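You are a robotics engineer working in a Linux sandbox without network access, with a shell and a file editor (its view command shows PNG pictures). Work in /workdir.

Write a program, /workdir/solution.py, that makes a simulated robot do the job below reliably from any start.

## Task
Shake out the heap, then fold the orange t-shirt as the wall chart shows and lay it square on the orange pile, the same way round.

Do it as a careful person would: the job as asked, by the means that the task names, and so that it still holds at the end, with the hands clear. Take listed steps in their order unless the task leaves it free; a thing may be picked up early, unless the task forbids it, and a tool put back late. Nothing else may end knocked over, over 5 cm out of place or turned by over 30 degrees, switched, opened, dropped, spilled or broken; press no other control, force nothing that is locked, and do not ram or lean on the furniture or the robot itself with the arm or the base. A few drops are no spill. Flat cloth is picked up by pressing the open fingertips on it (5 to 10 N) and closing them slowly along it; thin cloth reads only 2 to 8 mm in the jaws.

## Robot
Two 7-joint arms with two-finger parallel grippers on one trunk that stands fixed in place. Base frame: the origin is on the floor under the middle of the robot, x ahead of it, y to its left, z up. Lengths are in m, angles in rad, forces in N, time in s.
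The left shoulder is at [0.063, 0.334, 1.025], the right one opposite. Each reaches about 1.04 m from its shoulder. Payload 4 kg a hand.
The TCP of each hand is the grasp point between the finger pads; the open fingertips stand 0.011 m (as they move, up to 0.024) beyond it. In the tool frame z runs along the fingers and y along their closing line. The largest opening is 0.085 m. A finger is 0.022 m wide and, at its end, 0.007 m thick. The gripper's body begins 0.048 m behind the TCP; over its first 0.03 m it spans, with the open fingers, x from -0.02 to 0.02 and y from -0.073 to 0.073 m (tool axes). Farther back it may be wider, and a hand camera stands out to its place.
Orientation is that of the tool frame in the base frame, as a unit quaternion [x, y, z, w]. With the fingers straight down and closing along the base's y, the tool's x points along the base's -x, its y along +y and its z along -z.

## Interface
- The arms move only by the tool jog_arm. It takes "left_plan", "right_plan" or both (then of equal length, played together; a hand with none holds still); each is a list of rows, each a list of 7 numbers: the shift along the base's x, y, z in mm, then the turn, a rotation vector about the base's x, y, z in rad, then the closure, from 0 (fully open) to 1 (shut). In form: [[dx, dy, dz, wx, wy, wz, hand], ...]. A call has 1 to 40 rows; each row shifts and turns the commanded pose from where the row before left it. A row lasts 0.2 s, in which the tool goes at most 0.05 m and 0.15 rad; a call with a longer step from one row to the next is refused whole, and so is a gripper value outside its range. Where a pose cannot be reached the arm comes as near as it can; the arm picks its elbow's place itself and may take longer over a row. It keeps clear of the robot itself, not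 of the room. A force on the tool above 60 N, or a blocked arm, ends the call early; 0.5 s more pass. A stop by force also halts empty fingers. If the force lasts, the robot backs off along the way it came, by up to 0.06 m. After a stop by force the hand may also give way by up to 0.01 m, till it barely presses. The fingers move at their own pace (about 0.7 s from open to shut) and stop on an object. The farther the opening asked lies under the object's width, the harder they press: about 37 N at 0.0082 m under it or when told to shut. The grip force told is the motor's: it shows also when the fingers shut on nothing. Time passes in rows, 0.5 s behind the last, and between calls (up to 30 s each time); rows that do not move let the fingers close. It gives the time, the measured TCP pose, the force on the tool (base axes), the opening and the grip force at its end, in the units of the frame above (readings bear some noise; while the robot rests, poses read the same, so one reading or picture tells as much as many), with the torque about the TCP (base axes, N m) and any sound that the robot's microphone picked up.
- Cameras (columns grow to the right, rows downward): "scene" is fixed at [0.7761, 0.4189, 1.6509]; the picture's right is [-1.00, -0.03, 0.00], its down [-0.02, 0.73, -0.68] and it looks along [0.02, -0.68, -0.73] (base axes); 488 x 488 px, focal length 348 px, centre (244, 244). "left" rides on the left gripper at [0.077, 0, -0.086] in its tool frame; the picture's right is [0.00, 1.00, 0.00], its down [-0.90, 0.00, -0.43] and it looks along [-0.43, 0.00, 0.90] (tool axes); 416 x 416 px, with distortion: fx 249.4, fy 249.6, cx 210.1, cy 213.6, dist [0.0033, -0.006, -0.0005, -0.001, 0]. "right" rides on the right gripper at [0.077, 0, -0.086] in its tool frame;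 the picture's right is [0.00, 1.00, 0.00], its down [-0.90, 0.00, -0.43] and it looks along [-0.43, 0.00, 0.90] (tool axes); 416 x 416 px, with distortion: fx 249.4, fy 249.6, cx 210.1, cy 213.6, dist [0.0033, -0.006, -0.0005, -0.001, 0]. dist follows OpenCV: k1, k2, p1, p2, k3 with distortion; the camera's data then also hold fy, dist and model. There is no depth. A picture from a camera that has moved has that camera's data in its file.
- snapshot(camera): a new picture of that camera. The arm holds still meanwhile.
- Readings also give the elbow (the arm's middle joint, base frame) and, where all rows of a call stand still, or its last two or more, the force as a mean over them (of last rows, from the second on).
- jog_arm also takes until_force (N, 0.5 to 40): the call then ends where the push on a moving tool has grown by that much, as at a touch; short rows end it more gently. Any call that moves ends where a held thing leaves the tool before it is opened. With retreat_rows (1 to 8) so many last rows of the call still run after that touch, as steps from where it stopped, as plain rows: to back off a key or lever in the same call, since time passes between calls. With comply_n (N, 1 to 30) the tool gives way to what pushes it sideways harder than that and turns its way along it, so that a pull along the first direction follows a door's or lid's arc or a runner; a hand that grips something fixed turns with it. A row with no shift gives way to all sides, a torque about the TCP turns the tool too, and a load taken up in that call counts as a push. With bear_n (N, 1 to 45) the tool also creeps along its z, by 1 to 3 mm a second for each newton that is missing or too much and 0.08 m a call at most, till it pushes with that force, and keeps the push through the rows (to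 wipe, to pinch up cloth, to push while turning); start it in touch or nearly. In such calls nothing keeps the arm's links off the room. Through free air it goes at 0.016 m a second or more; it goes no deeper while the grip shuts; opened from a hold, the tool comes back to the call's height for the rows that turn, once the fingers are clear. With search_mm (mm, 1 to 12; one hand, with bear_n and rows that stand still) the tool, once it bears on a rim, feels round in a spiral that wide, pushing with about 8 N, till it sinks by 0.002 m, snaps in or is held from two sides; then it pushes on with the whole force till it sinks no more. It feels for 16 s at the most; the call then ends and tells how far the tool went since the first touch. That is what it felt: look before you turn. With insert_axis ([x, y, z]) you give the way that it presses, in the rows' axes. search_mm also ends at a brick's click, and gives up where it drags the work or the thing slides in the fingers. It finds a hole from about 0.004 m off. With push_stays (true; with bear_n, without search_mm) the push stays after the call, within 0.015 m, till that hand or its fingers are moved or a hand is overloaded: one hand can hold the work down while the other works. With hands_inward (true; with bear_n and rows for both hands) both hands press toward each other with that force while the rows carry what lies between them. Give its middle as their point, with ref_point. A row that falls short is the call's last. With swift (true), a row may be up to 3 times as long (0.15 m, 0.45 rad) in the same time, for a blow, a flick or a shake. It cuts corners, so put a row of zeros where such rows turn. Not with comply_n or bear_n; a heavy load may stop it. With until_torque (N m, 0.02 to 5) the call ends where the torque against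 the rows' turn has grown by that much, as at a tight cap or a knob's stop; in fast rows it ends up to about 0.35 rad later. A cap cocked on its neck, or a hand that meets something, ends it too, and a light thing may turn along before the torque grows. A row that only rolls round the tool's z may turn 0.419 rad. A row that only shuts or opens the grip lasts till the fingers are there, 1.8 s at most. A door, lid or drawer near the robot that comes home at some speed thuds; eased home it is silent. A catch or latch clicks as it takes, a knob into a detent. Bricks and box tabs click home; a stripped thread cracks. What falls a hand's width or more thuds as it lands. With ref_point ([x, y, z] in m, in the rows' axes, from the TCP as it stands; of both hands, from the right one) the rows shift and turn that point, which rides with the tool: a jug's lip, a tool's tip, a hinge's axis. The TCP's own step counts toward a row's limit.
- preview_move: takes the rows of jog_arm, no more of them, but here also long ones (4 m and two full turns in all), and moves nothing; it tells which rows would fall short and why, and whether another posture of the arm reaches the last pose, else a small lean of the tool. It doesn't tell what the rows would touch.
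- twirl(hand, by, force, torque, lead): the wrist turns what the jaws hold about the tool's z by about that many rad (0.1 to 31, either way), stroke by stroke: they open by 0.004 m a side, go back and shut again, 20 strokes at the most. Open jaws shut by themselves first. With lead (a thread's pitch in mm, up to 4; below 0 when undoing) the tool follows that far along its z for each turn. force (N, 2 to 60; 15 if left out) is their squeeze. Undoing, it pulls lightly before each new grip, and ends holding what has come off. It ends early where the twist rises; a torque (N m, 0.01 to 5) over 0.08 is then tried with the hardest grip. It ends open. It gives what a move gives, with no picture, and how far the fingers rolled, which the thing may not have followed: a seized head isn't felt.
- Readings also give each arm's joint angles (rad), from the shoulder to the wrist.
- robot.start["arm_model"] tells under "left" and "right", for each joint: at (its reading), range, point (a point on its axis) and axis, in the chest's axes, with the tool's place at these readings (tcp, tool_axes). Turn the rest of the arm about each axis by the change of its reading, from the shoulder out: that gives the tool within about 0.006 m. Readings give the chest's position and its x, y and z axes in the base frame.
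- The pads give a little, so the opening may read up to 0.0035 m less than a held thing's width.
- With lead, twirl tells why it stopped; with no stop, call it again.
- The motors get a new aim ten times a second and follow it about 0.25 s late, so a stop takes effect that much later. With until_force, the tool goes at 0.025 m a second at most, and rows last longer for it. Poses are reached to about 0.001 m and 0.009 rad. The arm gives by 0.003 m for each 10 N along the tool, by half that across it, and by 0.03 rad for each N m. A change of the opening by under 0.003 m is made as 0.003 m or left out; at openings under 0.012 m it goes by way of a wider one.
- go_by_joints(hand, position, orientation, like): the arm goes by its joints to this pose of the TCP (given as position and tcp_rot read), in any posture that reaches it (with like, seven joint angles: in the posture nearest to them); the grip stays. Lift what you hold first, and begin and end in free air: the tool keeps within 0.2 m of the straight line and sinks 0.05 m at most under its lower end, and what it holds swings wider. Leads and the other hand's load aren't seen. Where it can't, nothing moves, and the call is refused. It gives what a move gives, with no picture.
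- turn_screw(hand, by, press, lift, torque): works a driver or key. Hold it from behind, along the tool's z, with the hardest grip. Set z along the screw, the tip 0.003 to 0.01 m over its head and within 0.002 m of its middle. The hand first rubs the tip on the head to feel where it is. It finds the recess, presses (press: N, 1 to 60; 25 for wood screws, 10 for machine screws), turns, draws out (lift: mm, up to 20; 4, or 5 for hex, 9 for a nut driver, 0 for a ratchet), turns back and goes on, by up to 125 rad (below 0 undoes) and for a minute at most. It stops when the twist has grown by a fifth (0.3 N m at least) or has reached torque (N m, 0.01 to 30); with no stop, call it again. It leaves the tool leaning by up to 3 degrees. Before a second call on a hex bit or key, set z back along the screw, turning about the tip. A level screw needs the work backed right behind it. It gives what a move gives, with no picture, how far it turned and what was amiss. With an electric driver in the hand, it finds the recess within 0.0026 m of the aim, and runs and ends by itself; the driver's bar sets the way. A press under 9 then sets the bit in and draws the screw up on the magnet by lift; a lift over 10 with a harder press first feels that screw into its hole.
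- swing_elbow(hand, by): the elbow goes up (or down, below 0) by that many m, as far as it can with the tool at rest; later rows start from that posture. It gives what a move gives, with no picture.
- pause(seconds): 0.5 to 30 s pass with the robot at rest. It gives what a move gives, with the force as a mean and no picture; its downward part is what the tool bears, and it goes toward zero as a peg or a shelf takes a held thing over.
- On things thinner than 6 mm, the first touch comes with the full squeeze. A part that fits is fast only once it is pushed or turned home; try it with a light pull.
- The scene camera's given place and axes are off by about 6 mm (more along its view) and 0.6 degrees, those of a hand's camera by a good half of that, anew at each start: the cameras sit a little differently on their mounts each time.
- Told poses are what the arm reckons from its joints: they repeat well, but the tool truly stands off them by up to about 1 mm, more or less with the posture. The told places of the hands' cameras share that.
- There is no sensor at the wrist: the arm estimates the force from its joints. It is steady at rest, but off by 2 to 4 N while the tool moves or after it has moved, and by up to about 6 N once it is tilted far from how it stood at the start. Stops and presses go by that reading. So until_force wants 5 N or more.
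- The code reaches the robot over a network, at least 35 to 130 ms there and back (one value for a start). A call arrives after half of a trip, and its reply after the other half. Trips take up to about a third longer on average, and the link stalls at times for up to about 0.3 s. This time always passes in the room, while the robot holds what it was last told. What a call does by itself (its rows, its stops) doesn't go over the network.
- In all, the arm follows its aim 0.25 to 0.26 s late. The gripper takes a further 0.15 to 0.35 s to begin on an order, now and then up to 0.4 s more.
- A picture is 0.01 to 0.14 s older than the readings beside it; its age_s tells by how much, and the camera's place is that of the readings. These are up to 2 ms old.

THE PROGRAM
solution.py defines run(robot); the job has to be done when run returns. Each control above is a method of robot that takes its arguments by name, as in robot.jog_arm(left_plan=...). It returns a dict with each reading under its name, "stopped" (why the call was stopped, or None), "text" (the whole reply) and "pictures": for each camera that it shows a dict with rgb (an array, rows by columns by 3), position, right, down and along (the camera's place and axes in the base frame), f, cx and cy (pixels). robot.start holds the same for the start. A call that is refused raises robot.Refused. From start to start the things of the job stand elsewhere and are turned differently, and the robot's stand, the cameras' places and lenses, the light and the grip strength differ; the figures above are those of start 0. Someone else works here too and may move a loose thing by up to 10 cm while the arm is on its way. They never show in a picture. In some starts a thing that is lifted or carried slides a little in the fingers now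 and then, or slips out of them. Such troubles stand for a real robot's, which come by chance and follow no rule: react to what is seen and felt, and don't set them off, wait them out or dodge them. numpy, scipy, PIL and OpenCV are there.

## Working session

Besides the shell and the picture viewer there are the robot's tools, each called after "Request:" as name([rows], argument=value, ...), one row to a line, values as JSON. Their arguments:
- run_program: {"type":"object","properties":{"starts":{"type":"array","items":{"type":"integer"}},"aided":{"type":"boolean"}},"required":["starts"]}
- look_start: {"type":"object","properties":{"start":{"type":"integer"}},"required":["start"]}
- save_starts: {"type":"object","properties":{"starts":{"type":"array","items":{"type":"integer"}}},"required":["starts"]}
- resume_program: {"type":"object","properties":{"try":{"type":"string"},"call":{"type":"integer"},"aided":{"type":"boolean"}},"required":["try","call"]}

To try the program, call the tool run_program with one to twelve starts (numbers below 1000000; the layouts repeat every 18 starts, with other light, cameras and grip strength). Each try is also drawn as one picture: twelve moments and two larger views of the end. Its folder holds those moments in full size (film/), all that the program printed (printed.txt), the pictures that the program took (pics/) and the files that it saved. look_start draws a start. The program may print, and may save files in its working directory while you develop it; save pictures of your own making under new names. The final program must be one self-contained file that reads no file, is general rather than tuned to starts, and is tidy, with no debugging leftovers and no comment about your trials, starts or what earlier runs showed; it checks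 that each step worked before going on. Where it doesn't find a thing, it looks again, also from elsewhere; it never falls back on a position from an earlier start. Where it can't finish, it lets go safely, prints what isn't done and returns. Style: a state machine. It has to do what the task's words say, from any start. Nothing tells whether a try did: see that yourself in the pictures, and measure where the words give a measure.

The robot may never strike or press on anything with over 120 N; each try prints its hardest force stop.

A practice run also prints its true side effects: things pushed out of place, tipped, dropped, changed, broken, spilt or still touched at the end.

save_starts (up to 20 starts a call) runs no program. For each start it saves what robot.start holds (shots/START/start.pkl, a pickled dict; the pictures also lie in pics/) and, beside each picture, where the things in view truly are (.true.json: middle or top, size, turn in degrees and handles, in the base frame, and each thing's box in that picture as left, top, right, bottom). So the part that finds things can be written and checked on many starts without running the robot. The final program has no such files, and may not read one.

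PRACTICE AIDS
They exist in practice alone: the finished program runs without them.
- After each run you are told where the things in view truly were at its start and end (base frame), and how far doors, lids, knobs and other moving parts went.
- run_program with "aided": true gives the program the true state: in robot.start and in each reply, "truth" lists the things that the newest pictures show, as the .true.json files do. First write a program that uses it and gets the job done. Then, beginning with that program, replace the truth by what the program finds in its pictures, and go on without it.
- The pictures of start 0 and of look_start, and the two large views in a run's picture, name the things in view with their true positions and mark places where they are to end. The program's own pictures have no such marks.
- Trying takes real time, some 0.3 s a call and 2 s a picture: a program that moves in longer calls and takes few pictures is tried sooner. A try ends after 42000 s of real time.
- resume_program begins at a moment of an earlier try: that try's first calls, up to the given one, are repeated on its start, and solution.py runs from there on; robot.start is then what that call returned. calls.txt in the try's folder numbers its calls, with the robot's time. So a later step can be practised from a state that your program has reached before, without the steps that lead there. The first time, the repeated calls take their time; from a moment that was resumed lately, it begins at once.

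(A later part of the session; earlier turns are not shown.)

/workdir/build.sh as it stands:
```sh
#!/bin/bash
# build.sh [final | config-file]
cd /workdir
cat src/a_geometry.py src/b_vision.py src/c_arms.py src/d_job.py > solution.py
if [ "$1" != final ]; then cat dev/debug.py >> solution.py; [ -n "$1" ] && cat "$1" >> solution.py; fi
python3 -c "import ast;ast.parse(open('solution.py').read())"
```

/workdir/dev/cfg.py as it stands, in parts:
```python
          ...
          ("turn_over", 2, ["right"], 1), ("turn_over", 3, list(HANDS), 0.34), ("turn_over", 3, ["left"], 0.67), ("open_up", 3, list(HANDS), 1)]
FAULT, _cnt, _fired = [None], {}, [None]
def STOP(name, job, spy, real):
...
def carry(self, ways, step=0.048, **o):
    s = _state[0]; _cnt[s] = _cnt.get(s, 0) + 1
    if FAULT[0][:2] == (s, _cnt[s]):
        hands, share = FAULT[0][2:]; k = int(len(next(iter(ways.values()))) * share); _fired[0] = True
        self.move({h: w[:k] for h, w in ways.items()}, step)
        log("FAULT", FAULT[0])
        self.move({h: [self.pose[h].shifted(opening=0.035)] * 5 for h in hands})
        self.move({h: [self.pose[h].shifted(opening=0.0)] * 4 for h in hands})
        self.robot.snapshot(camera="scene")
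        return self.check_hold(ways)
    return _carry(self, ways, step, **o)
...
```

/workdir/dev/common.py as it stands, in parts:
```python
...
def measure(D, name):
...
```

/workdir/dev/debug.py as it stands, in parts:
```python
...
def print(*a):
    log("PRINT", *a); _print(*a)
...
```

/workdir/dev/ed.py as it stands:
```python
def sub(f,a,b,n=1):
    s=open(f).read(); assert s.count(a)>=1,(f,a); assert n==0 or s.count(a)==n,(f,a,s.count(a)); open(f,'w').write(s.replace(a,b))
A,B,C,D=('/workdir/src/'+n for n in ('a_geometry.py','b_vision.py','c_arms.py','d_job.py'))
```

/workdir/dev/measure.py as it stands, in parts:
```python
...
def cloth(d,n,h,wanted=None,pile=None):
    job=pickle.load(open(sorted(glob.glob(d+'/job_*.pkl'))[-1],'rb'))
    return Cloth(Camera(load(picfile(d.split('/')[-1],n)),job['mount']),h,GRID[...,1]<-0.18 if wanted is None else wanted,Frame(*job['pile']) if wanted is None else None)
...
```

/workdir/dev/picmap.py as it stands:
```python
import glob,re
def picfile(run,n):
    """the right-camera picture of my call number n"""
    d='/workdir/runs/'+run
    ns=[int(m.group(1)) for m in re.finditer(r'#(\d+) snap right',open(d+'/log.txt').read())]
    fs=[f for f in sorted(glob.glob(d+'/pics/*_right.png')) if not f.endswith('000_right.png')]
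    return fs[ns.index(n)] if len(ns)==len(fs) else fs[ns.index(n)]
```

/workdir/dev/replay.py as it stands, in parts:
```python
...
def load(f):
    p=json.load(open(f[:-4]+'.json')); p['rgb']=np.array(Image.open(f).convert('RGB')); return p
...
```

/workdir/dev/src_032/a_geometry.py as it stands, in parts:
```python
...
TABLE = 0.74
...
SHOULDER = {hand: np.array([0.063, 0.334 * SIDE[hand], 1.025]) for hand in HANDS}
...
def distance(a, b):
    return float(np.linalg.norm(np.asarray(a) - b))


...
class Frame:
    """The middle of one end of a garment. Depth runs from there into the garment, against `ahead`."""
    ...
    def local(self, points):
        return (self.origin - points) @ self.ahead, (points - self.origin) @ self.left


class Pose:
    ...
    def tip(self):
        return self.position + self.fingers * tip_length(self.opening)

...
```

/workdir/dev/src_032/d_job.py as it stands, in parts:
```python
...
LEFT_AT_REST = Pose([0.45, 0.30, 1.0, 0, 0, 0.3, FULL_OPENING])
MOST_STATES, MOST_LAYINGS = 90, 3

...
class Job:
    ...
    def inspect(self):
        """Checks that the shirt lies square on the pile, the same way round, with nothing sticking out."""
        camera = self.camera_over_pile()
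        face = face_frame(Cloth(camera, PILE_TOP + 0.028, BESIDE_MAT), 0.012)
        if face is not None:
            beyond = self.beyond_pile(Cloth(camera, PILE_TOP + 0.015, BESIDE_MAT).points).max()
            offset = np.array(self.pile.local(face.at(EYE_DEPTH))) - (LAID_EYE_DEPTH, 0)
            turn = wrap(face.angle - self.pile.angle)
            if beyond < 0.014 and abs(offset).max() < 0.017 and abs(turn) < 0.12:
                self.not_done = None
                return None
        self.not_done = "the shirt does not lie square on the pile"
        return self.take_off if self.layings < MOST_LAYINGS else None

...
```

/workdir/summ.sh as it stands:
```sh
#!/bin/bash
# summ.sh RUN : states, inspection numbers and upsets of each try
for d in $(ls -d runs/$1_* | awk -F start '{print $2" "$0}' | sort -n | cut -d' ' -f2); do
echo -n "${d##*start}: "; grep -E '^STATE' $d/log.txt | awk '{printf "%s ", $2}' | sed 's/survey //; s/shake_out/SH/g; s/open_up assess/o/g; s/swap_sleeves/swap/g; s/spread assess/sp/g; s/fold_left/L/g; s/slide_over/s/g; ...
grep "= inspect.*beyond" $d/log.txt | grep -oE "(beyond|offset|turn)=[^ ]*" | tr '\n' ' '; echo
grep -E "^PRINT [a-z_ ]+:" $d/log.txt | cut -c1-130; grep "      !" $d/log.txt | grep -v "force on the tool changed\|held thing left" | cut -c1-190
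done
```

View /workdir/m.png

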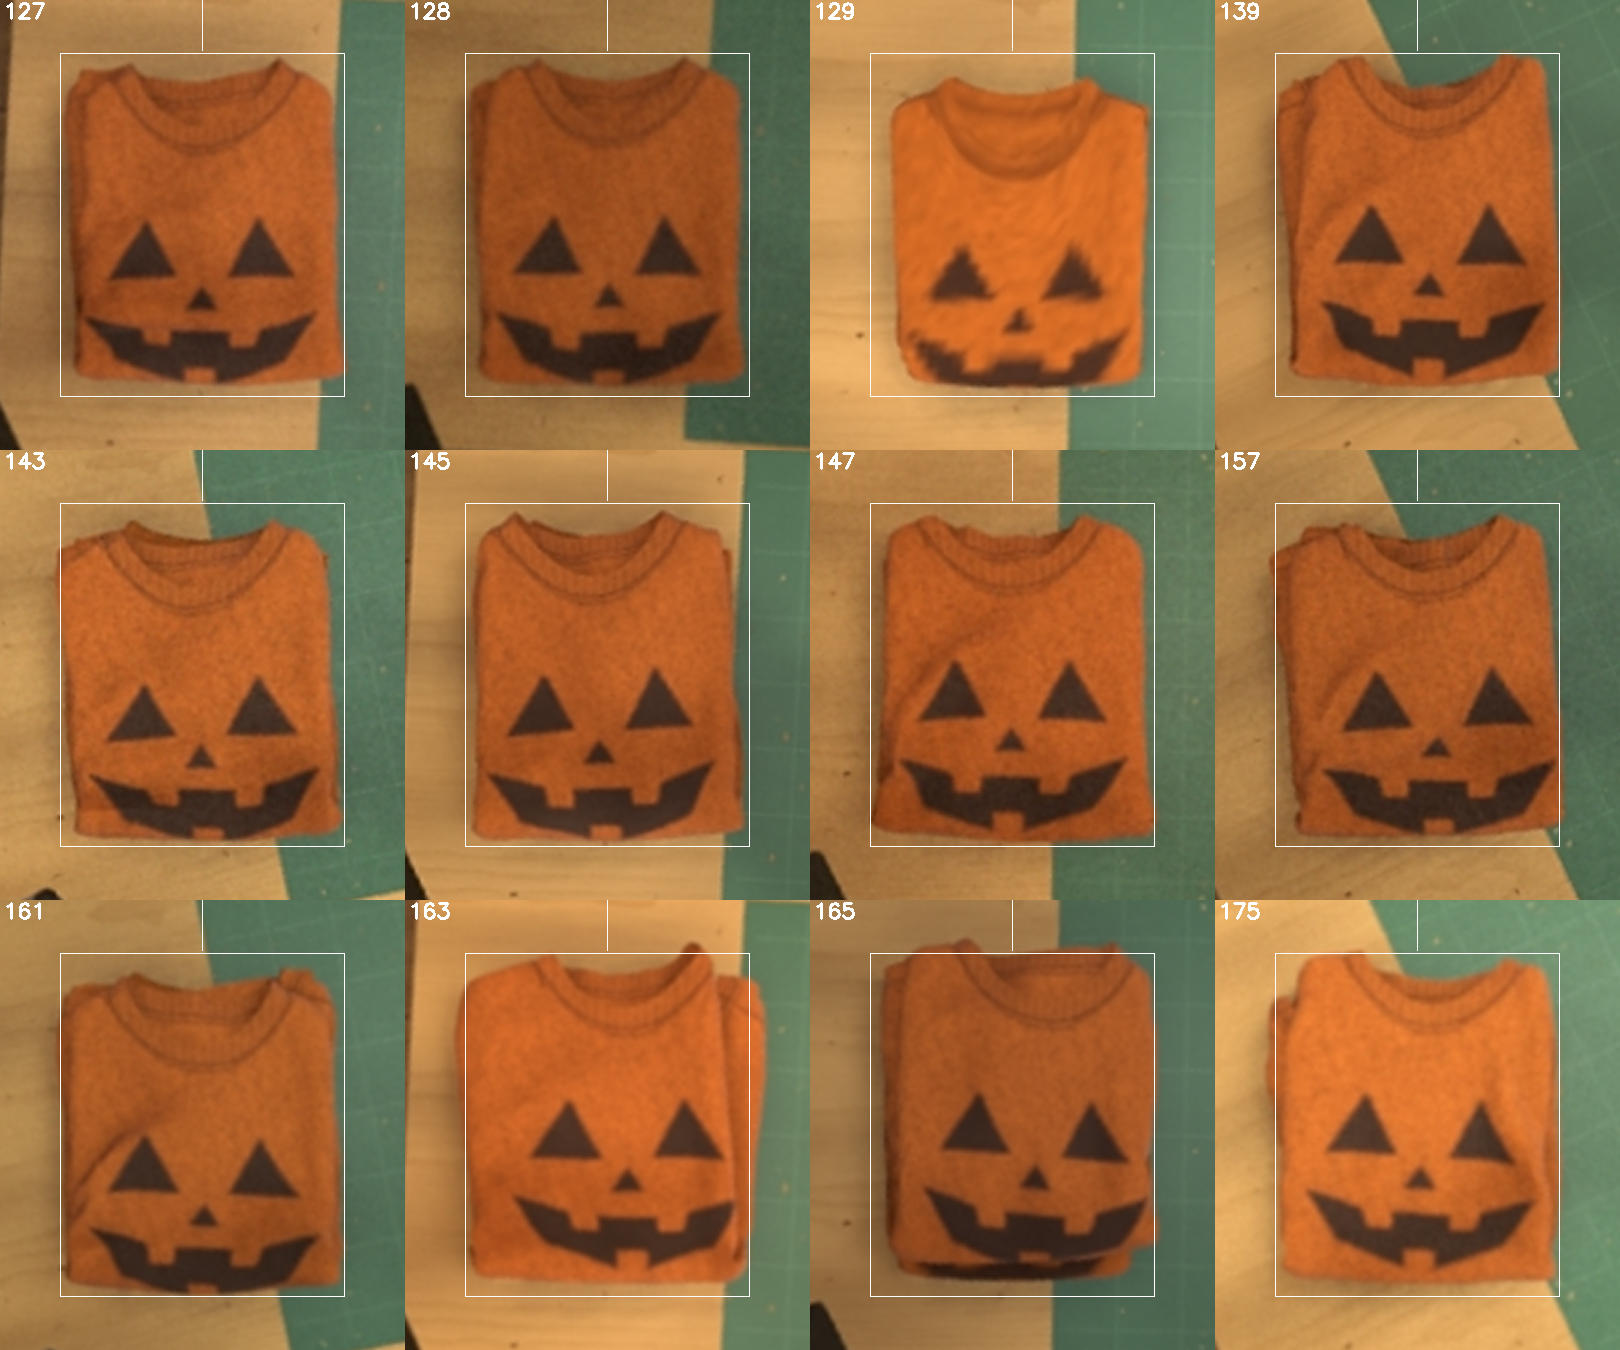

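```bash
cd /workdir && python3 dev/replay.py 029 | grep inspect | grep -oE "(beyond|offset|turn)=[^ ]*" | paste - - - ; python3 - <<'E'
exec(open('/workdir/dev/ed.py').read())
sub(D,"if beyond < 0.014 and abs(offset).max() < 0.017 and abs(turn) < 0.12:","if beyond < 0.009 and abs(offset).max() < 0.015 and abs(turn) < 0.12:")
sub(D,"MOST_STATES, MOST_LAYINGS = 90, 3","MOST_STATES, MOST_LAYINGS = 130, 3")
s=open('/workdir/dev/cfg.py').read()
i=s.index('FAULT, _cnt')
s='''FAULTS = [("spread", 1, ["left"], 1), ("swap_sleeves", 1, ["left"], 1), ("spread", 1, ["right"], 1), ("spread", 2, ["right"], 0.67),
          ("spread", 1, ["left"], 0.67), ("open_up", 1, ["right"], 1), ("fold_hem", 1, ["right"], 0.8), ("turn_over", 1, ["left"], 1),
          ("turn_over", 1, ["right"], 0.34), ("turn_over", 2, ["left"], 0.67), ("open_up", 4, ["left"], 0.5), ("spread", 2, ["right"], 0.34)]
'''+s[i:]
s=s.replace("_fired[0] = True\n","_fired[0] = True; self.carrying = True\n")
open('/workdir/dev/cfg.py','w').write(s)
E
sed -n 1,20p dev/cfg.py; ./build.sh dev/cfg.py
```

```text
beyond=0.003	offset=[0.014,-0.0]	turn=0.044
beyond=0.006	offset=[-0.004,-0.0]	turn=-0.039
beyond=0.004	offset=[0.003,0.002]	turn=0.053
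beyond=0.004	offset=[0.004,-0.001]	turn=-0.032
beyond=0.001	offset=[0.004,0.005]	turn=0.025
beyond=0.005	offset=[0.01,-0.003]	turn=-0.045
beyond=0.006	offset=[0.012,-0.012]	turn=0.007
beyond=0.002	offset=[0.004,-0.013]	turn=-0.035
beyond=0.003	offset=[0.006,-0.009]	turn=-0.021
beyond=0.003	offset=[0.009,-0.004]	turn=0.014
beyond=0.002	offset=[0.001,-0.005]	turn=0.040
FAULTS = [("spread", 1, ["left"], 1), ("swap_sleeves", 1, ["left"], 1), ("spread", 1, ["right"], 1), ("spread", 2, ["right"], 0.67),
          ("spread", 1, ["left"], 0.67), ("open_up", 1, ["right"], 1), ("fold_hem", 1, ["right"], 0.8), ("turn_over", 1, ["left"], 1),
          ("turn_over", 1, ["right"], 0.34), ("turn_over", 2, ["left"], 0.67), ("open_up", 4, ["left"], 0.5), ("spread", 2, ["right"], 0.34)]
FAULT, _cnt, _fired = [None], {}, [None]
def STOP(name, job, spy, real):
    return real > 9000 and _fired[0] and name in ("open_up", "swap_sleeves")
_carry = Arms.carry
def carry(self, ways, step=0.048, **o):
    s = _state[0]; _cnt[s] = _cnt.get(s, 0) + 1
    if FAULT[0][:2] == (s, _cnt[s]):
        hands, share = FAULT[0][2:]; k = int(len(next(iter(ways.values()))) * share); _fired[0] = True; self.carrying = True
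        self.move({h: w[:k] for h, w in ways.items()}, step)
        log("FAULT", FAULT[0])
        self.move({h: [self.pose[h].shifted(opening=0.035)] * 5 for h in hands})
        self.move({h: [self.pose[h].shifted(opening=0.0)] * 4 for h in hands})
        self.robot.snapshot(camera="scene")
        return self.check_hold(ways)
    return _carry(self, ways, step, **o)
Arms.carry = carry
_lower = Job.lower_to_mat
```

Request:
run_program(starts=[127,128,129,139,143,145,147,157,161,163,165,175], aided=true)

```text
start 127: the program ran to its end; ended at 1628 s after 587 calls; force stops 0; side effects: none; picture: runs/034_start127/film.png
truly, at the start (base frame, m): orange t-shirt middle [0.521, -0.337, 0.775], its own corners (two of the hem, then the upper outer ends) [[0.528, -0.293, 0.741], [0.548, -0.343, 0.742], [0.531, -0.452, 0.741], [0.463, -0.297, 0.741]], the middle of its top edge [0.521, -0.366, 0.796], 18% lying open; folded orange t-shirt middle [0.701, 0.025, 0.771], turned -87.0 degrees; folded orange t-shirt middle [0.712, 0.031, 0.75], turned -89.0 degrees
truly, at the end (base frame, m): orange t-shirt middle [0.503, -0.43, 0.749], its own corners (two of the hem, then the upper outer ends) [[0.685, -0.597, 0.742], [0.456, -0.567, 0.741], [0.48, -0.241, 0.765], [0.455, -0.603, 0.756]], the middle of its top edge [0.512, -0.35, 0.755], 48% lying open; folded orange t-shirt middle [0.701, 0.025, 0.771], turned -87.0 degrees; folded orange t-shirt middle [0.712, 0.031, 0.75], turned -89.0 degrees
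spread: the left hand does not hold the shirt
spread: the left hand does not hold the shirt
open_up: the left hand does not hold the shirt
dev stop before open_up

start 128: the program ran to its end; ended at 765 s after 257 calls; force stops 0; side effects: none; picture: runs/034_start128/film.png
truly, at the start (base frame, m): orange t-shirt middle [0.524, -0.341, 0.772], its own corners (two of the hem, then the upper outer ends) [[0.445, -0.345, 0.741], [0.517, -0.336, 0.741], [0.573, -0.439, 0.741], [0.469, -0.264, 0.741]], the middle of its top edge [0.608, -0.363, 0.745], 21% lying open; folded orange t-shirt middle [0.581, -0.001, 0.771], turned -86.0 degrees; folded orange t-shirt middle [0.593, 0.005, 0.75], turned -89.0 degrees
truly, at the end (base frame, m): orange t-shirt middle [0.571, -0.004, 0.796], its own corners (two of the hem, then the upper outer ends) [[0.667, 0.059, 0.788], [0.662, -0.042, 0.794], [0.602, 0.002, 0.792], [0.632, 0.016, 0.8]], the middle of its top edge [0.676, 0.001, 0.783], 26% lying open; folded orange t-shirt middle [0.581, -0.001, 0.771], turned -86.0 degrees; folded orange t-shirt middle [0.593, 0.005, 0.75], turned -89.0 degrees
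swap_sleeves: the left hand does not hold the shirt
shake_out: the right hand does not hold the shirt
shake_out: the right hand does not hold the shirt
The shirt lies folded on the pile.

start 129: the program ran to its end; ended at 544 s after 195 calls; force stops 0; side effects: none; picture: runs/034_start129/film.png
truly, at the start (base frame, m): orange t-shirt middle [0.521, -0.337, 0.775], its own corners (two of the hem, then the upper outer ends) [[0.528, -0.293, 0.741], [0.548, -0.343, 0.742], [0.531, -0.453, 0.741], [0.463, -0.297, 0.741]], the middle of its top edge [0.52, -0.367, 0.796], 18% lying open; folded orange t-shirt middle [0.607, -0.037, 0.771], turned -89.0 degrees; folded orange t-shirt middle [0.617, -0.033, 0.75], turned -92.0 degrees; pumpkin lid middle [0.686, -0.865, 0.777], turned -90.0 degrees
truly, at the end (base frame, m): orange t-shirt middle [0.598, -0.035, 0.796], its own corners (two of the hem, then the upper outer ends) [[0.699, 0.03, 0.797], [0.703, -0.079, 0.794], [0.607, -0.047, 0.786], [0.619, -0.067, 0.8]], the middle of its top edge [0.702, -0.038, 0.79], 27% lying open; folded orange t-shirt middle [0.607, -0.037, 0.771], turned -89.0 degrees; folded orange t-shirt middle [0.617, -0.033, 0.75], turned -92.0 degrees
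spread: the right hand does not hold the shirt
The shirt lies folded on the pile.

start 139: the program ran to its end; ended at 1605 s after 574 calls; force stops 0; side effects: none; picture: runs/034_start139/film.png
truly, at the start (base frame, m): orange t-shirt middle [0.521, -0.337, 0.775], its own corners (two of the hem, then the upper outer ends) [[0.528, -0.293, 0.741], [0.548, -0.343, 0.742], [0.531, -0.452, 0.741], [0.463, -0.297, 0.741]], the middle of its top edge [0.521, -0.366, 0.796], 18% lying open; folded orange t-shirt middle [0.66, -0.031, 0.771], turned -115.0 degrees; folded orange t-shirt middle [0.669, -0.026, 0.75], turned -117.0 degrees
truly, at the end (base frame, m): orange t-shirt middle [0.65, -0.028, 0.795], its own corners (two of the hem, then the upper outer ends) [[0.776, -0.016, 0.792], [0.737, -0.089, 0.792], [0.672, -0.047, 0.794], [0.712, -0.015, 0.793]], the middle of its top edge [0.744, -0.07, 0.791], 27% lying open
spread: the right hand does not hold the shirt
The shirt lies folded on the pile.

start 143: the program ran to its end; ended at 1574 s after 566 calls; force stops 0; side effects: none; picture: runs/034_start143/film.png
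truly, at the start (base frame, m): orange t-shirt middle [0.521, -0.337, 0.775], its own corners (two of the hem, then the upper outer ends) [[0.528, -0.293, 0.741], [0.548, -0.343, 0.742], [0.531, -0.452, 0.741], [0.463, -0.297, 0.741]], the middle of its top edge [0.521, -0.366, 0.796], 18% lying open; folded orange t-shirt middle [0.614, -0.041, 0.771], turned -102.0 degrees; folded orange t-shirt middle [0.623, -0.042, 0.75], turned -105.0 degrees
truly, at the end (base frame, m): orange t-shirt middle [0.592, -0.442, 0.745], its own corners (two of the hem, then the upper outer ends) [[0.835, -0.562, 0.754], [0.775, -0.276, 0.743], [0.452, -0.236, 0.741], [0.557, -0.546, 0.741]], the middle of its top edge [0.412, -0.491, 0.742], 83% lying open; folded orange t-shirt middle [0.614, -0.041, 0.771], turned -102.0 degrees
spread: the left hand does not hold the shirt
dev stop before swap_sleeves

start 145: the program ran to its end; ended at 1127 s after 395 calls; force stops 0; side effects: none; picture: runs/034_start145/film.png
truly, at the start (base frame, m): orange t-shirt middle [0.521, -0.337, 0.775], its own corners (two of the hem, then the upper outer ends) [[0.528, -0.293, 0.741], [0.548, -0.343, 0.742], [0.531, -0.453, 0.741], [0.463, -0.297, 0.741]], the middle of its top edge [0.52, -0.367, 0.796], 18% lying open; folded orange t-shirt middle [0.701, 0.025, 0.771], turned -87.0 degrees; folded orange t-shirt middle [0.712, 0.031, 0.75], turned -89.0 degrees
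truly, at the end (base frame, m): orange t-shirt middle [0.695, 0.023, 0.794], its own corners (two of the hem, then the upper outer ends) [[0.791, 0.074, 0.789], [0.803, -0.02, 0.788], [0.742, 0.006, 0.794], [0.75, 0.055, 0.798]], the middle of its top edge [0.805, 0.019, 0.783], 28% lying open; folded orange t-shirt middle [0.701, 0.025, 0.771], turned -87.0 degrees; folded orange t-shirt middle [0.712, 0.031, 0.75], turned -89.0 degrees
open_up: the right hand does not hold the shirt
The shirt lies folded on the pile.

start 147: the program ran to its end; ended at 1546 s after 526 calls; force stops 0; side effects: none; picture: runs/034_start147/film.png
truly, at the start (base frame, m): orange t-shirt middle [0.521, -0.337, 0.775], its own corners (two of the hem, then the upper outer ends) [[0.528, -0.293, 0.741], [0.548, -0.343, 0.742], [0.531, -0.453, 0.741], [0.463, -0.297, 0.741]], the middle of its top edge [0.52, -0.367, 0.796], 18% lying open; folded orange t-shirt middle [0.607, -0.037, 0.771], turned -89.0 degrees; folded orange t-shirt middle [0.617, -0.033, 0.75], turned -92.0 degrees
truly, at the end (base frame, m): orange t-shirt middle [0.558, -0.397, 0.749], its own corners (two of the hem, then the upper outer ends) [[0.518, -0.452, 0.745], [0.443, -0.526, 0.764], [0.452, -0.209, 0.774], [0.714, -0.428, 0.747]], the middle of its top edge [0.644, -0.253, 0.744], 66% lying open; folded orange t-shirt middle [0.607, -0.037, 0.771], turned -89.0 degrees; folded orange t-shirt middle [0.617, -0.033, 0.75], turned -92.0 degrees
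fold_hem: the right hand does not hold the shirt
dev stop before open_up

start 157: the program ran to its end; ended at 1248 s after 440 calls; force stops 0; side effects: none; picture: runs/034_start157/film.png
truly, at the start (base frame, m): orange t-shirt middle [0.521, -0.337, 0.775], its own corners (two of the hem, then the upper outer ends) [[0.528, -0.293, 0.741], [0.548, -0.343, 0.742], [0.531, -0.452, 0.741], [0.463, -0.297, 0.741]], the middle of its top edge [0.521, -0.366, 0.796], 18% lying open; folded orange t-shirt middle [0.66, -0.031, 0.771], turned -115.0 degrees; folded orange t-shirt middle [0.669, -0.026, 0.75], turned -117.0 degrees
truly, at the end (base frame, m): orange t-shirt middle [0.652, -0.031, 0.795], its own corners (two of the hem, then the upper outer ends) [[0.783, -0.001, 0.797], [0.73, -0.085, 0.789], [0.679, -0.035, 0.79], [0.659, -0.075, 0.797]], the middle of its top edge [0.754, -0.085, 0.783], 27% lying open
turn_over: the left hand does not hold the shirt
The shirt lies folded on the pile.

start 161: the program ran to its end; ended at 1100 s after 386 calls; force stops 0; side effects: none; picture: runs/034_start161/film.png
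truly, at the start (base frame, m): orange t-shirt middle [0.521, -0.337, 0.775], its own corners (two of the hem, then the upper outer ends) [[0.528, -0.293, 0.741], [0.548, -0.343, 0.742], [0.531, -0.453, 0.741], [0.463, -0.297, 0.741]], the middle of its top edge [0.52, -0.367, 0.796], 18% lying open; folded orange t-shirt middle [0.614, -0.041, 0.771], turned -102.0 degrees; folded orange t-shirt middle [0.623, -0.042, 0.75], turned -105.0 degrees
truly, at the end (base frame, m): orange t-shirt middle [0.602, -0.04, 0.796], its own corners (two of the hem, then the upper outer ends) [[0.727, 0.017, 0.793], [0.69, -0.094, 0.794], [0.624, -0.055, 0.787], [0.65, -0.041, 0.8]], the middle of its top edge [0.701, -0.069, 0.784], 26% lying open; folded orange t-shirt middle [0.614, -0.041, 0.771], turned -103.0 degrees
The shirt lies folded on the pile.

start 163: the program ran to its end; ended at 1081 s after 387 calls; force stops 0; side effects: none; picture: runs/034_start163/film.png
truly, at the start (base frame, m): orange t-shirt middle [0.521, -0.337, 0.775], its own corners (two of the hem, then the upper outer ends) [[0.528, -0.293, 0.741], [0.548, -0.343, 0.742], [0.531, -0.452, 0.741], [0.463, -0.297, 0.741]], the middle of its top edge [0.521, -0.366, 0.796], 18% lying open; folded orange t-shirt middle [0.701, 0.025, 0.771], turned -87.0 degrees; folded orange t-shirt middle [0.712, 0.031, 0.75], turned -89.0 degrees
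truly, at the end (base frame, m): orange t-shirt middle [0.696, 0.029, 0.796], its own corners (two of the hem, then the upper outer ends) [[0.802, 0.101, 0.787], [0.79, 0.002, 0.796], [0.722, 0.037, 0.791], [0.745, 0.05, 0.802]], the middle of its top edge [0.802, 0.035, 0.783], 26% lying open; folded orange t-shirt middle [0.701, 0.025, 0.771], turned -87.0 degrees; folded orange t-shirt middle [0.712, 0.031, 0.75], turned -89.0 degrees
turn_over: the left hand does not hold the shirt
The shirt lies folded on the pile.

start 165: the program ran to its end; ended at 587 s after 206 calls; force stops 0; side effects: none; picture: runs/034_start165/film.png
truly, at the start (base frame, m): orange t-shirt middle [0.521, -0.337, 0.775], its own corners (two of the hem, then the upper outer ends) [[0.528, -0.293, 0.741], [0.548, -0.343, 0.742], [0.531, -0.452, 0.741], [0.463, -0.297, 0.741]], the middle of its top edge [0.521, -0.366, 0.796], 18% lying open; folded orange t-shirt middle [0.607, -0.037, 0.771], turned -89.0 degrees; pumpkin lid middle [0.687, -0.865, 0.777], turned -90.0 degrees; folded orange t-shirt middle [0.617, -0.033, 0.75], turned -92.0 degrees
truly, at the end (base frame, m): orange t-shirt middle [0.596, -0.038, 0.794], its own corners (two of the hem, then the upper outer ends) [[0.706, 0.051, 0.792], [0.691, -0.07, 0.789], [0.621, -0.056, 0.796], [0.662, -0.012, 0.788]], the middle of its top edge [0.7, -0.053, 0.783], 27% lying open; folded orange t-shirt middle [0.607, -0.037, 0.771], turned -89.0 degrees; folded orange t-shirt middle [0.617, -0.033, 0.75], turned -92.0 degrees
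open_up: the left hand does not hold the shirt
The shirt lies folded on the pile.

start 175: the program ran to its end; ended at 645 s after 223 calls; force stops 0; side effects: none; picture: runs/034_start175/film.png
truly, at the start (base frame, m): orange t-shirt middle [0.521, -0.337, 0.775], its own corners (two of the hem, then the upper outer ends) [[0.528, -0.293, 0.741], [0.548, -0.343, 0.742], [0.531, -0.453, 0.741], [0.463, -0.297, 0.741]], the middle of its top edge [0.52, -0.367, 0.796], 18% lying open; folded orange t-shirt middle [0.66, -0.031, 0.771], turned -115.0 degrees; folded orange t-shirt middle [0.669, -0.026, 0.75], turned -117.0 degrees
truly, at the end (base frame, m): orange t-shirt middle [0.652, -0.033, 0.794], its own corners (two of the hem, then the upper outer ends) [[0.784, -0.005, 0.797], [0.728, -0.098, 0.788], [0.695, -0.06, 0.794], [0.664, -0.076, 0.796]], the middle of its top edge [0.753, -0.076, 0.786], 27% lying open
spread: the right hand does not hold the shirt
The shirt lies folded on the pile.
```

```bash
cd /workdir && ./build.sh final && ./summ.sh 034
```

```text
127: SH o spread recover take_off SH o o o o spread recover take_off SH o SH o open_up SH open_up recover take_off SH o o sp swap o sp L s s R H T I take_off o o SH o o o SH o o beyond=0.005 offset=[-0.001,-0.017] turn=0.017 
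PRINT spread: the left hand does not hold the shirt
PRINT spread: the left hand does not hold the shirt
PRINT open_up: the left hand does not hold the shirt
128: SH o sp swap recover take_off SH recover SH recover SH o sp swap o sp sp sp L s s R H T I beyond=0.000 offset=[-0.005,-0.002] turn=-0.076 
PRINT swap_sleeves: the left hand does not hold the shirt
PRINT shake_out: the right hand does not hold the shirt
PRINT shake_out: the right hand does not hold the shirt
129: SH o spread recover take_off SH o o sp sp L s s R H T I beyond=0.003 offset=[-0.003,-0.004] turn=0.025 
PRINT spread: the right hand does not hold the shirt
139: SH o spread recover take_off SH o o o sp swap o sp L s s R SH o o SH o o swap o sp L s s R H T I take_off o o o o sp L s s R H T I beyond=0.002 offset=[-0.001,-0.017] turn=-0.042 beyond=0.001 offset=[0.005,-0.009] turn=-0.019 
PRINT spread: the right hand does not hold the shirt
      ! REFUSED go_by_joints it found no way there; nothing moved
143: SH o o o o SH o o o o SH o o spread recover take_off SH o o o SH o SH o SH o SH o SH o o sp sp L s s R SH o 
PRINT spread: the left hand does not hold the shirt
145: SH open_up recover take_off SH o o o SH o SH o SH o o o sp L s s R SH o o sp L s s R H T I beyond=-0.000 offset=[-0.001,-0.01] turn=-0.060 
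PRINT open_up: the right hand does not hold the shirt
147: SH o sp L s s R H recover H SH o o SH o o o o SH o SH o SH o open_up SH o o o SH o open_up SH o o o SH o 
PRINT fold_hem: the right hand does not hold the shirt
157: SH o sp L s s R H T recover take_off SH o o SH o o swap open_up SH o o o o SH o o sp L s s R H T I beyond=0.003 offset=[-0.004,-0.014] turn=0.025 
PRINT turn_over: the left hand does not hold the shirt
161: SH o sp L s s R H T I take_off o SH o o o SH o o sp swap o sp L s s R H T I beyond=0.015 offset=[-0.003,0.011] turn=0.201 beyond=0.000 offset=[-0.001,-0.005] turn=-0.007 
163: SH o sp L s s R H T recover take_off SH o SH o o o SH o o o swap o sp L s s R H T I beyond=0.003 offset=[-0.007,0.006] turn=-0.024 
PRINT turn_over: the left hand does not hold the shirt
165: SH open_up recover take_off SH open_up SH o SH o o sp L s s R H T I beyond=0.006 offset=[0.003,-0.012] turn=-0.084 
PRINT open_up: the left hand does not hold the shirt
175: SH o spread recover take_off SH o o sp swap o sp L s s R H T I beyond=0.003 offset=[0.002,-0.011] turn=0.039 
PRINT spread: the right hand does not hold the shirt
```

```bash
cd /workdir && cat dev/sheet.py; ls runs/034_start147/v*_assess.png | wc -l; python3 dev/sheet.py 6 $(ls runs/034_start147/v*_assess.png | tail -20); grep -E "= (assess|open_up|shake_out)" runs/034_start147/log.txt | cut -c1-150 | sed 's/pile=.*//' | tail -52
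```

```text
import sys,cv2,numpy as np
from PIL import Image
cols=int(sys.argv[1]); W=1600//cols; ims=[]
for f in sys.argv[2:]:
    a=np.array(Image.open(f).convert('RGB'))[70:340,170:490]; a=cv2.resize(a,(W,int(W*270/320)),interpolation=cv2.INTER_AREA if W<320 else cv2.INTER_CUBIC)
    cv2.putText(a,f.split('start')[-1][:-4],(3,13),0,.42,(255,255,255),1); ims.append(a)
while len(ims)%cols: ims.append(ims[0]*0)
Image.fromarray(np.vstack([np.hstack(ims[i:i+cols]) for i in range(0,len(ims),cols)])).save('/workdir/m.png')
19
   = shake_out -> open_up shirt=Cloth(0.025 p0) place=[0.529,-0.439] 
   = open_up -> assess shirt=Cloth(0.048 p0) out_of_reach=False turn=-0.086 more=0.100 pair=Pair(0.428 -0.09) 
   = assess -> spread shirt=Cloth(0.102 p0) hem=F(0.732 -0.398 2deg) width=0.311 quality=0.991 in_place=False smooth=False 
   = assess -> fold_left shirt=Cloth(0.130 p0) hem=F(0.792 -0.382 -2deg) width=0.307 quality=0.996 in_place=True smooth=True 
   = shake_out -> open_up shirt=Cloth(0.034 p0) place=[0.463,-0.213] 
   = open_up -> assess shirt=Cloth(0.038 p0) out_of_reach=False turn=-0.060 more=0.110 pair=Pair(0.358 -0.06) 
   = assess -> open_up shirt=Cloth(0.064 p0) hem=F(0.627 -0.322 10deg) width=0.235 quality=0.529 
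   = open_up -> assess shirt=Cloth(0.064 p0) out_of_reach=False turn=-0.674 more=0.110 apex=[0.611,-0.321] pair=Pair(0.321 -0.67) 
   = assess -> shake_out shirt=Cloth(0.050 p0) 
   = shake_out -> open_up shirt=Cloth(0.050 p0) place=[0.561,-0.223] 
   = open_up -> assess shirt=Cloth(0.057 p0) out_of_reach=False turn=-0.102 more=0.110 pair=Pair(0.424 -0.10) 
   = assess -> open_up shirt=Cloth(0.078 p2) hem=F(0.611 -0.245 40deg) width=0.298 quality=0.757 
   = open_up -> assess shirt=Cloth(0.078 p2) out_of_reach=False turn=-0.645 more=0.110 apex=[0.663,-0.314] pair=Pair(0.353 -0.65) 
   = assess -> open_up shirt=Cloth(0.057 p0) hem=F(0.573 -0.430 -15deg) width=0.363 quality=0.483 
   = open_up -> assess shirt=Cloth(0.057 p0) out_of_reach=False turn=-0.581 more=0.110 apex=[0.619,-0.283] pair=Pair(0.355 -0.58) 
   = assess -> open_up shirt=Cloth(0.055 p0) hem=F(0.565 -0.428 -19deg) width=0.358 quality=0.610 
   = open_up -> assess shirt=Cloth(0.055 p0) out_of_reach=False turn=-0.512 more=0.110 apex=[0.607,-0.278] pair=Pair(0.371 -0.51) 
   = assess -> shake_out shirt=Cloth(0.042 p0) 
   = shake_out -> open_up shirt=Cloth(0.042 p0) place=[0.546,-0.478] 
   = open_up -> assess shirt=Cloth(0.042 p2) out_of_reach=False turn=0.016 more=0.110 pair=Pair(0.347 0.02) 
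   = assess -> shake_out shirt=Cloth(0.055 p0) 
   = shake_out -> open_up shirt=Cloth(0.055 p0) place=[0.569,-0.266] 
   = open_up -> assess shirt=Cloth(0.039 p30) out_of_reach=False turn=-0.160 more=0.110 pair=Pair(0.393 -0.16) 
   = assess -> shake_out shirt=Cloth(0.050 p4) 
   = shake_out -> open_up shirt=Cloth(0.050 p4) place=[0.461,-0.587] 
   = open_up -> assess shirt=Cloth(0.056 p0) out_of_reach=False turn=-0.070 more=0.080 pair=Pair(0.460 -0.07) 
   = assess -> open_up shirt=Cloth(0.088 p12) hem=F(0.705 -0.373 10deg) width=0.303 quality=0.758 
   = open_up -> shake_out shirt=Cloth(0.088 p12) out_of_reach=False apex=[0.716,-0.496] 
   = shake_out -> open_up shirt=Cloth(0.088 p12) place=[0.666,-0.316] 
   = open_up -> assess shirt=Cloth(0.047 p8) out_of_reach=False turn=0.045 more=0.110 pair=Pair(0.436 0.05) 
   = assess -> open_up shirt=Cloth(0.075 p0) hem=F(0.573 -0.247 49deg) width=0.258 quality=0.696 
   = open_up -> assess shirt=Cloth(0.076 p0) out_of_reach=False turn=-0.571 more=0.110 apex=[0.633,-0.305] pair=Pair(0.364 -0.57) 
   = assess -> open_up shirt=Cloth(0.085 p0) hem=F(0.591 -0.260 40deg) width=0.282 quality=0.447 
   = open_up -> assess shirt=Cloth(0.085 p0) out_of_reach=False turn=-0.589 more=0.098 apex=[0.654,-0.25] pair=Pair(0.400 -0.59) 
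   = assess -> shake_out shirt=Cloth(0.053 p2) 
   = shake_out -> open_up shirt=Cloth(0.053 p2) place=[0.578,-0.322] 
   = open_up -> assess shirt=Cloth(0.047 p0) out_of_reach=False turn=-0.170 more=0.098 pair=Pair(0.495 -0.17) 
   = assess -> open_up shirt=Cloth(0.083 p4) hem=F(0.683 -0.396 5deg) width=0.301 quality=0.755 
   = open_up -> shake_out shirt=Cloth(0.083 p4) out_of_reach=False apex=[0.672,-0.474] 
   = shake_out -> open_up shirt=Cloth(0.083 p4) place=[0.655,-0.344] 
   = open_up -> assess shirt=Cloth(0.041 p10) out_of_reach=False turn=0.040 more=0.110 pair=Pair(0.451 0.04) 
   = assess -> open_up shirt=Cloth(0.077 p0) hem=F(0.581 -0.258 44deg) width=0.263 quality=0.694 
   = open_up -> assess shirt=Cloth(0.077 p0) out_of_reach=False turn=-0.555 more=0.110 apex=[0.618,-0.306] pair=Pair(0.351 -0.55) 
   = assess -> open_up shirt=Cloth(0.064 p0) hem=F(0.584 -0.383 -7deg) width=0.371 quality=0.617 
   = open_up -> assess shirt=Cloth(0.064 p0) out_of_reach=False turn=-0.401 more=0.099 apex=[0.594,-0.21] pair=Pair(0.403 -0.40) 
   = assess -> shake_out shirt=Cloth(0.052 p1) 
   = shake_out -> open_up shirt=Cloth(0.052 p1) place=[0.567,-0.305] 
   = open_up -> assess shirt=Cloth(0.031 p11) out_of_reach=False turn=-0.147 more=0.110 pair=Pair(0.338 -0.15) 
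   = assess -> open_up shirt=Cloth(0.097 p0) hem=F(0.729 -0.318 25deg) width=0.297 quality=0.723 
```

View /workdir/m.png

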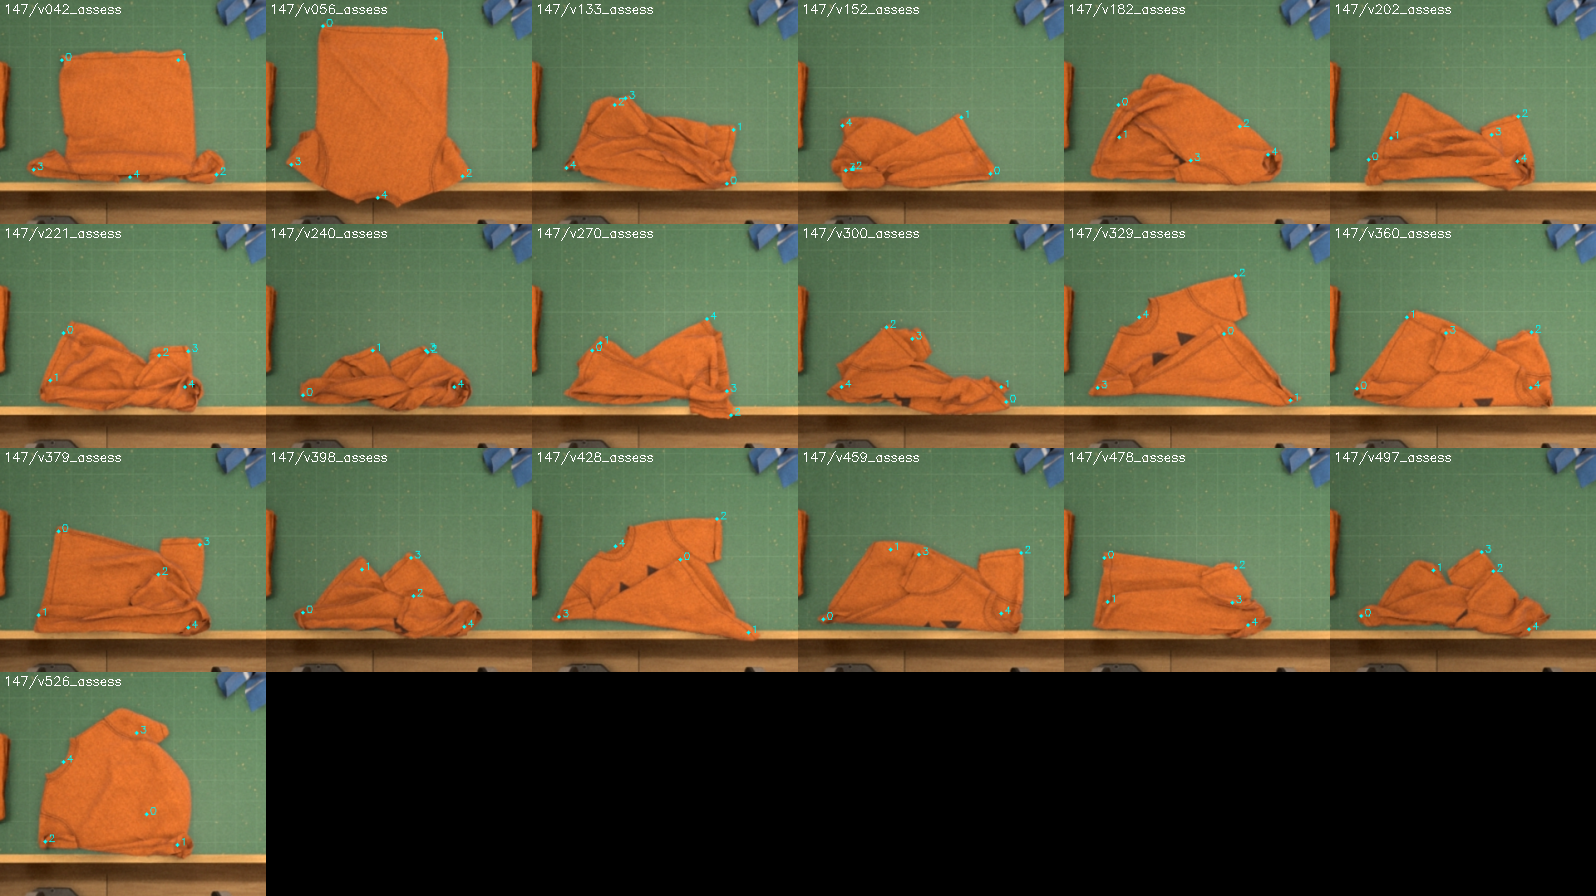

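```bash
cd /workdir && grep -l "unfold.pkl" dev/*.py; cat dev/measure.py | head -40; cat dev/t9.py; cat dev/offline.py
```

```text
dev/t10.py
dev/t9.py
import sys,pickle
exec(open('/workdir/dev/offline.py').read()); exec(open('/workdir/dev/picmap.py').read())
def snaps(d):
    out=[]; st=None
    for l in open(d+'/log.txt'):
        if l.startswith('STATE'): st=l.split()[1]
        m=re.match(r'\s+#(\d+) snap right (.*)',l)
        if m: out.append((st,int(m.group(1)),ast.literal_eval(m.group(2))))
    return out
def cloth(d,n,h,wanted=None,pile=None):
    job=pickle.load(open(sorted(glob.glob(d+'/job_*.pkl'))[-1],'rb'))
    return Cloth(Camera(load(picfile(d.split('/')[-1],n)),job['mount']),h,GRID[...,1]<-0.18 if wanted is None else wanted,Frame(*job['pile']) if wanted is None else None)
mm=lambda v:' '.join('%4.0f'%(1000*x) for x in np.ravel(v))
if __name__=='__main__':
  for d in sorted(glob.glob('/workdir/runs/%s_*'%sys.argv[1]),key=lambda d:int(d.split('start')[1])):
    S=snaps(d); k=[i for i,s in enumerate(S) if s[0]=='fold_left']
    if not k: continue
    S=S[k[-1]:]; g=lambda n:[s for s in S if s[0]==n]
    if not g('slide_over'): continue
    c=cloth(d,S[0][1],TABLE+.004); hem,w,q=c.square_end(HEM_WIDTH,np.arange(-.1,.11,.05)); D=(.025,.12,.2,.28,.35)
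    mid=[c.sides(hem,x).mean() for x in (.03,.12,.21)]
    c=cloth(d,g('slide_over')[0][1],TABLE+.006)
    line='%s w%3.0f a%+.0f mid%s | L%s'%(d.split("start")[1].rjust(4),w*1000,np.degrees(hem.angle),mm(mid),mm([c.sides(hem,x)[0] for x in D]))
    if g('fold_hem'):
        c=cloth(d,g('fold_hem')[0][1],TABLE+.008); h,_=frame_from_left_edge(c); t=g('fold_hem')[0][2]
        line+=' | W%s | c0,c1,neck%s'%(mm([np.ptp(c.sides(h,x)) for x in D]),mm(h.local(np.array(t['own_corners'][:2]+[t['neck']])[:,:2])[1]))
    print(line)
exec(open('/workdir/dev/measure.py').read().split("if __name__")[0])
from multiprocessing import Pool
def one(d):
    L=open(d+'/log.txt').read().split('\n'); out=[]; st=None; last=None; prev=None; seq=[]
    for l in L:
        if l.startswith('STATE'): st=l.split()[1]
        m=re.match(r'\s+#(\d+) snap right (.*)',l)
        if m: last=(int(m.group(1)),ast.literal_eval(m.group(2)))
        if re.match(r'\s+#\d+ .*\] pinch<(take_tips|shake_out|open_up)',l) and st in('open_up','shake_out'):
            P=[np.array(ast.literal_eval(x))[:2] for x in re.findall(r'\| [lr] (\[.*?\])',l)]
            c=cloth(d,last[0],TABLE+.004); seq.append(dict(run=d.split('/')[-1],n=last[0],state=st,P=P,K=np.array(last[1]['own_corners']+[last[1]['neck']]),mask=np.packbits(c.mask),area=c.area,prev=prev,img=c.image[70:340,170:490],res=None))
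        m=re.match(r'\s+= (\w+) -> (\w+)',l)
        if m and m.group(1)=='assess' and seq and seq[-1]['res'] is None: seq[-1]['res']=m.group(2)
        if m and m.group(1)!='assess': prev=m.group(1)
    return seq
with Pool(2) as p: R=sum(p.map(one,sorted(glob.glob('/workdir/runs/02[12568]_*')+glob.glob('/workdir/runs/031_*'))),[])
pickle.dump(R,open('/workdir/tmp/unfold.pkl','wb'))
def lab(p,K):
    d=np.linalg.norm(K[:,:2]-p,axis=1)-np.array([0,0,.01,.01,0]); return 'HHSSN'[d.argmin()] if d.min()<.085 else '-'
from collections import Counter
C=Counter()
for i,r in enumerate(R):
    r['lab']=''.join(sorted(lab(p,r['K']) for p in r['P']))
for i,r in enumerate(R):
    if r['state']=='open_up' and r['prev']!='swap_sleeves' and R[i-1]['run']==r['run']:
        C[(R[i-1]['lab'],r['lab'],'ok' if r['res'] in('spread','swap_sleeves','turn_face') else 'no')]+=1
for k in sorted(C): print(k,C[k],end='; ')
import json,glob,re,ast,sys,time
from PIL import Image
exec(open('/workdir/src/a_geometry.py').read()+open('/workdir/src/b_vision.py').read())
def load(f):
    p=json.load(open(f[:-4]+'.json')); p['rgb']=np.array(Image.open(f).convert('RGB')); return p
def truth_pile(s):
    T=json.load(open(glob.glob('/workdir/shots/%d/pics/*scene.true.json'%(s%18))[0])); T=T if isinstance(T,list) else T.get('things',T)
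    t=[t for t in T if t['name'].startswith('folded')][0]; a=np.radians(t['yaw']+90)
    return Frame(np.array(t['centre'][:2])+heading(a)*0.1125,a)
def draw(c,pts=(),frame=None,text=''):
    im=c.image.copy()
    cs,_=cv2.findContours(np.uint8(c.mask),cv2.RETR_EXTERNAL,cv2.CHAIN_APPROX_NONE); cv2.drawContours(im,cs,-1,(255,255,255),1)
    for p in cells_of(GRID[c.print]).round().astype(int): im[p[1],p[0]]=(0,0,255)
    for p in pts: cv2.circle(im,tuple(int(round(v)) for v in cells_of(np.asarray(p)[:2])),3,(0,255,255),-1)
    if frame: cv2.line(im,*[tuple(int(round(v)) for v in cells_of(frame.at(0,a))) for a in (-.15,.15)],(255,0,255),1)
    cv2.putText(im,text,(185,75),0,0.5,(255,255,255),1)
    return im
def sheet(ims,cols,name='m.png',crop=(60,325,180,500),scale=1):
    ims=[cv2.resize(i[crop[0]:crop[1],crop[2]:crop[3]],None,fx=scale,fy=scale,interpolation=cv2.INTER_AREA) for i in ims]
    while len(ims)%cols: ims.append(ims[0]*0)
    Image.fromarray(np.vstack([np.hstack(ims[i:i+cols]) for i in range(0,len(ims),cols)])).save(name)
```

```bash
cd /workdir && cat > dev/t12.py <<'E'
exec(open('/workdir/dev/measure.py').read().split("if __name__")[0])
for d in sorted(glob.glob('/workdir/runs/03[134]_*')):
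    last=None
    for l in open(d+'/log.txt'):
        m=re.match(r'\s+#(\d+) snap right',l)
        if m: last=int(m.group(1))
        if '= open_up -> shake_out' in l:
            c=cloth(d,last,TABLE+.004); pile=Frame(*pickle.load(open(sorted(glob.glob(d+'/job_*.pkl'))[-1],'rb'))['pile'])
            if c.area<.03: print(d[-12:],last,'small',c.area); continue
            if 'apex' in l:
                apex=c.tip([1,0]); P=[apex,max(c.tip([-.5,1]),c.tip([-.5,-1]),key=lambda e:distance(e,apex))]; P.sort(key=lambda p:distance(p,SHOULDER['left'][:2]))
            else: P=[c.tip([0,1]),c.tip([0,-1])]
            de,ac=pile.local(np.array(P)); b=np.maximum(abs(de-.1125)-.1125,abs(ac)-.093)
            print(d[-12:],last,'apex' in l,np.round(P,3).tolist(),'dist %.2f reach %.2f pile %.3f'%(distance(*P),distance(P[0],SHOULDER['left'][:2]),b.min()))
E
python3 dev/t12.py; sed -i "s#glob.glob('/workdir/runs/031_\*')#glob.glob('/workdir/runs/03[134]_*')#" dev/t9.py; python3 dev/t9.py
```

```text
033_start147 249 False [[0.843, -0.261], [0.788, -0.538]] dist 0.28 reach 0.98 pile 0.136
033_start157 181 True [[0.419, -0.58], [0.736, -0.402]] dist 0.36 reach 0.98 pile 0.212
033_start157 252 False [[0.822, -0.269], [0.798, -0.529]] dist 0.26 reach 0.97 pile 0.135
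034_start127 221 True [[0.683, -0.42], [0.424, -0.581]] dist 0.31 reach 0.98 pile 0.349
034_start147 331 True [[0.459, -0.177], [0.716, -0.496]] dist 0.41 reach 0.65 pile 0.045
034_start147 430 True [[0.455, -0.167], [0.672, -0.474]] dist 0.38 reach 0.64 pile 0.042
034_start157 228 False [[0.82, -0.272], [0.784, -0.54]] dist 0.27 reach 0.97 pile 0.133
034_start165 56 False [[0.617, -0.469], [0.567, -0.656]] dist 0.19 reach 0.98 pile 0.340
('-', '-H', 'no') 2; ('-', '-S', 'no') 1; ('-', 'HS', 'no') 2; ('-', 'SS', 'no') 2; ('-', 'SS', 'ok') 1; ('-H', '-H', 'no') 2; ('-H', '-S', 'no') 1; ('-H', 'HN', 'no') 1; ('-H', 'HS', 'no') 3; ('-H', 'SS', 'no') 2; ('-H', 'SS', 'ok') 2; ('-N', '-N', 'no') 3; ('-N', 'HN', 'no') 1; ('-S', '-H', 'no') 1; ('-S', '-S', 'no') 1; ('-S', 'SS', 'ok') 1; ('H', '-H', 'no') 1; ('H', '-N', 'no') 1; ('H', '-S', 'no') 1; ('H', 'HN', 'no') 8; ('H', 'HS', 'no') 25; ('H', 'SS', 'no') 1; ('HH', 'HH', 'no') 1; ('HH', 'HS', 'no') 1; ('HN', '-N', 'no') 2; ('HN', 'HH', 'no') 1; ('HN', 'HN', 'no') 39; ('HN', 'HS', 'no') 11; ('HN', 'NS', 'no') 1; ('HS', '-H', 'no') 4; ('HS', '-S', 'no') 4; ('HS', '-S', 'ok') 1; ('HS', 'HH', 'no') 1; ('HS', 'HN', 'no') 1; ('HS', 'HS', 'no') 40; ('HS', 'NS', 'no') 1; ('HS', 'SS', 'no') 29; ('HS', 'SS', 'ok') 35; ('N', 'HN', 'no') 19; ('N', 'HS', 'no') 2; ('NS', 'HS', 'no') 1; ('S', '-S', 'no') 2; ('S', 'HN', 'no') 1; ('S', 'HS', 'no') 45; ('S', 'NS', 'ok') 1; ('S', 'SS', 'no') 26; ('S', 'SS', 'ok') 60; ('SS', '-H', 'no') 5; ('SS', 'HN', 'no') 4; ('SS', 'HS', 'no') 20; ('SS', 'SS', 'no') 7; ('SS', 'SS', 'ok') 12; 
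```

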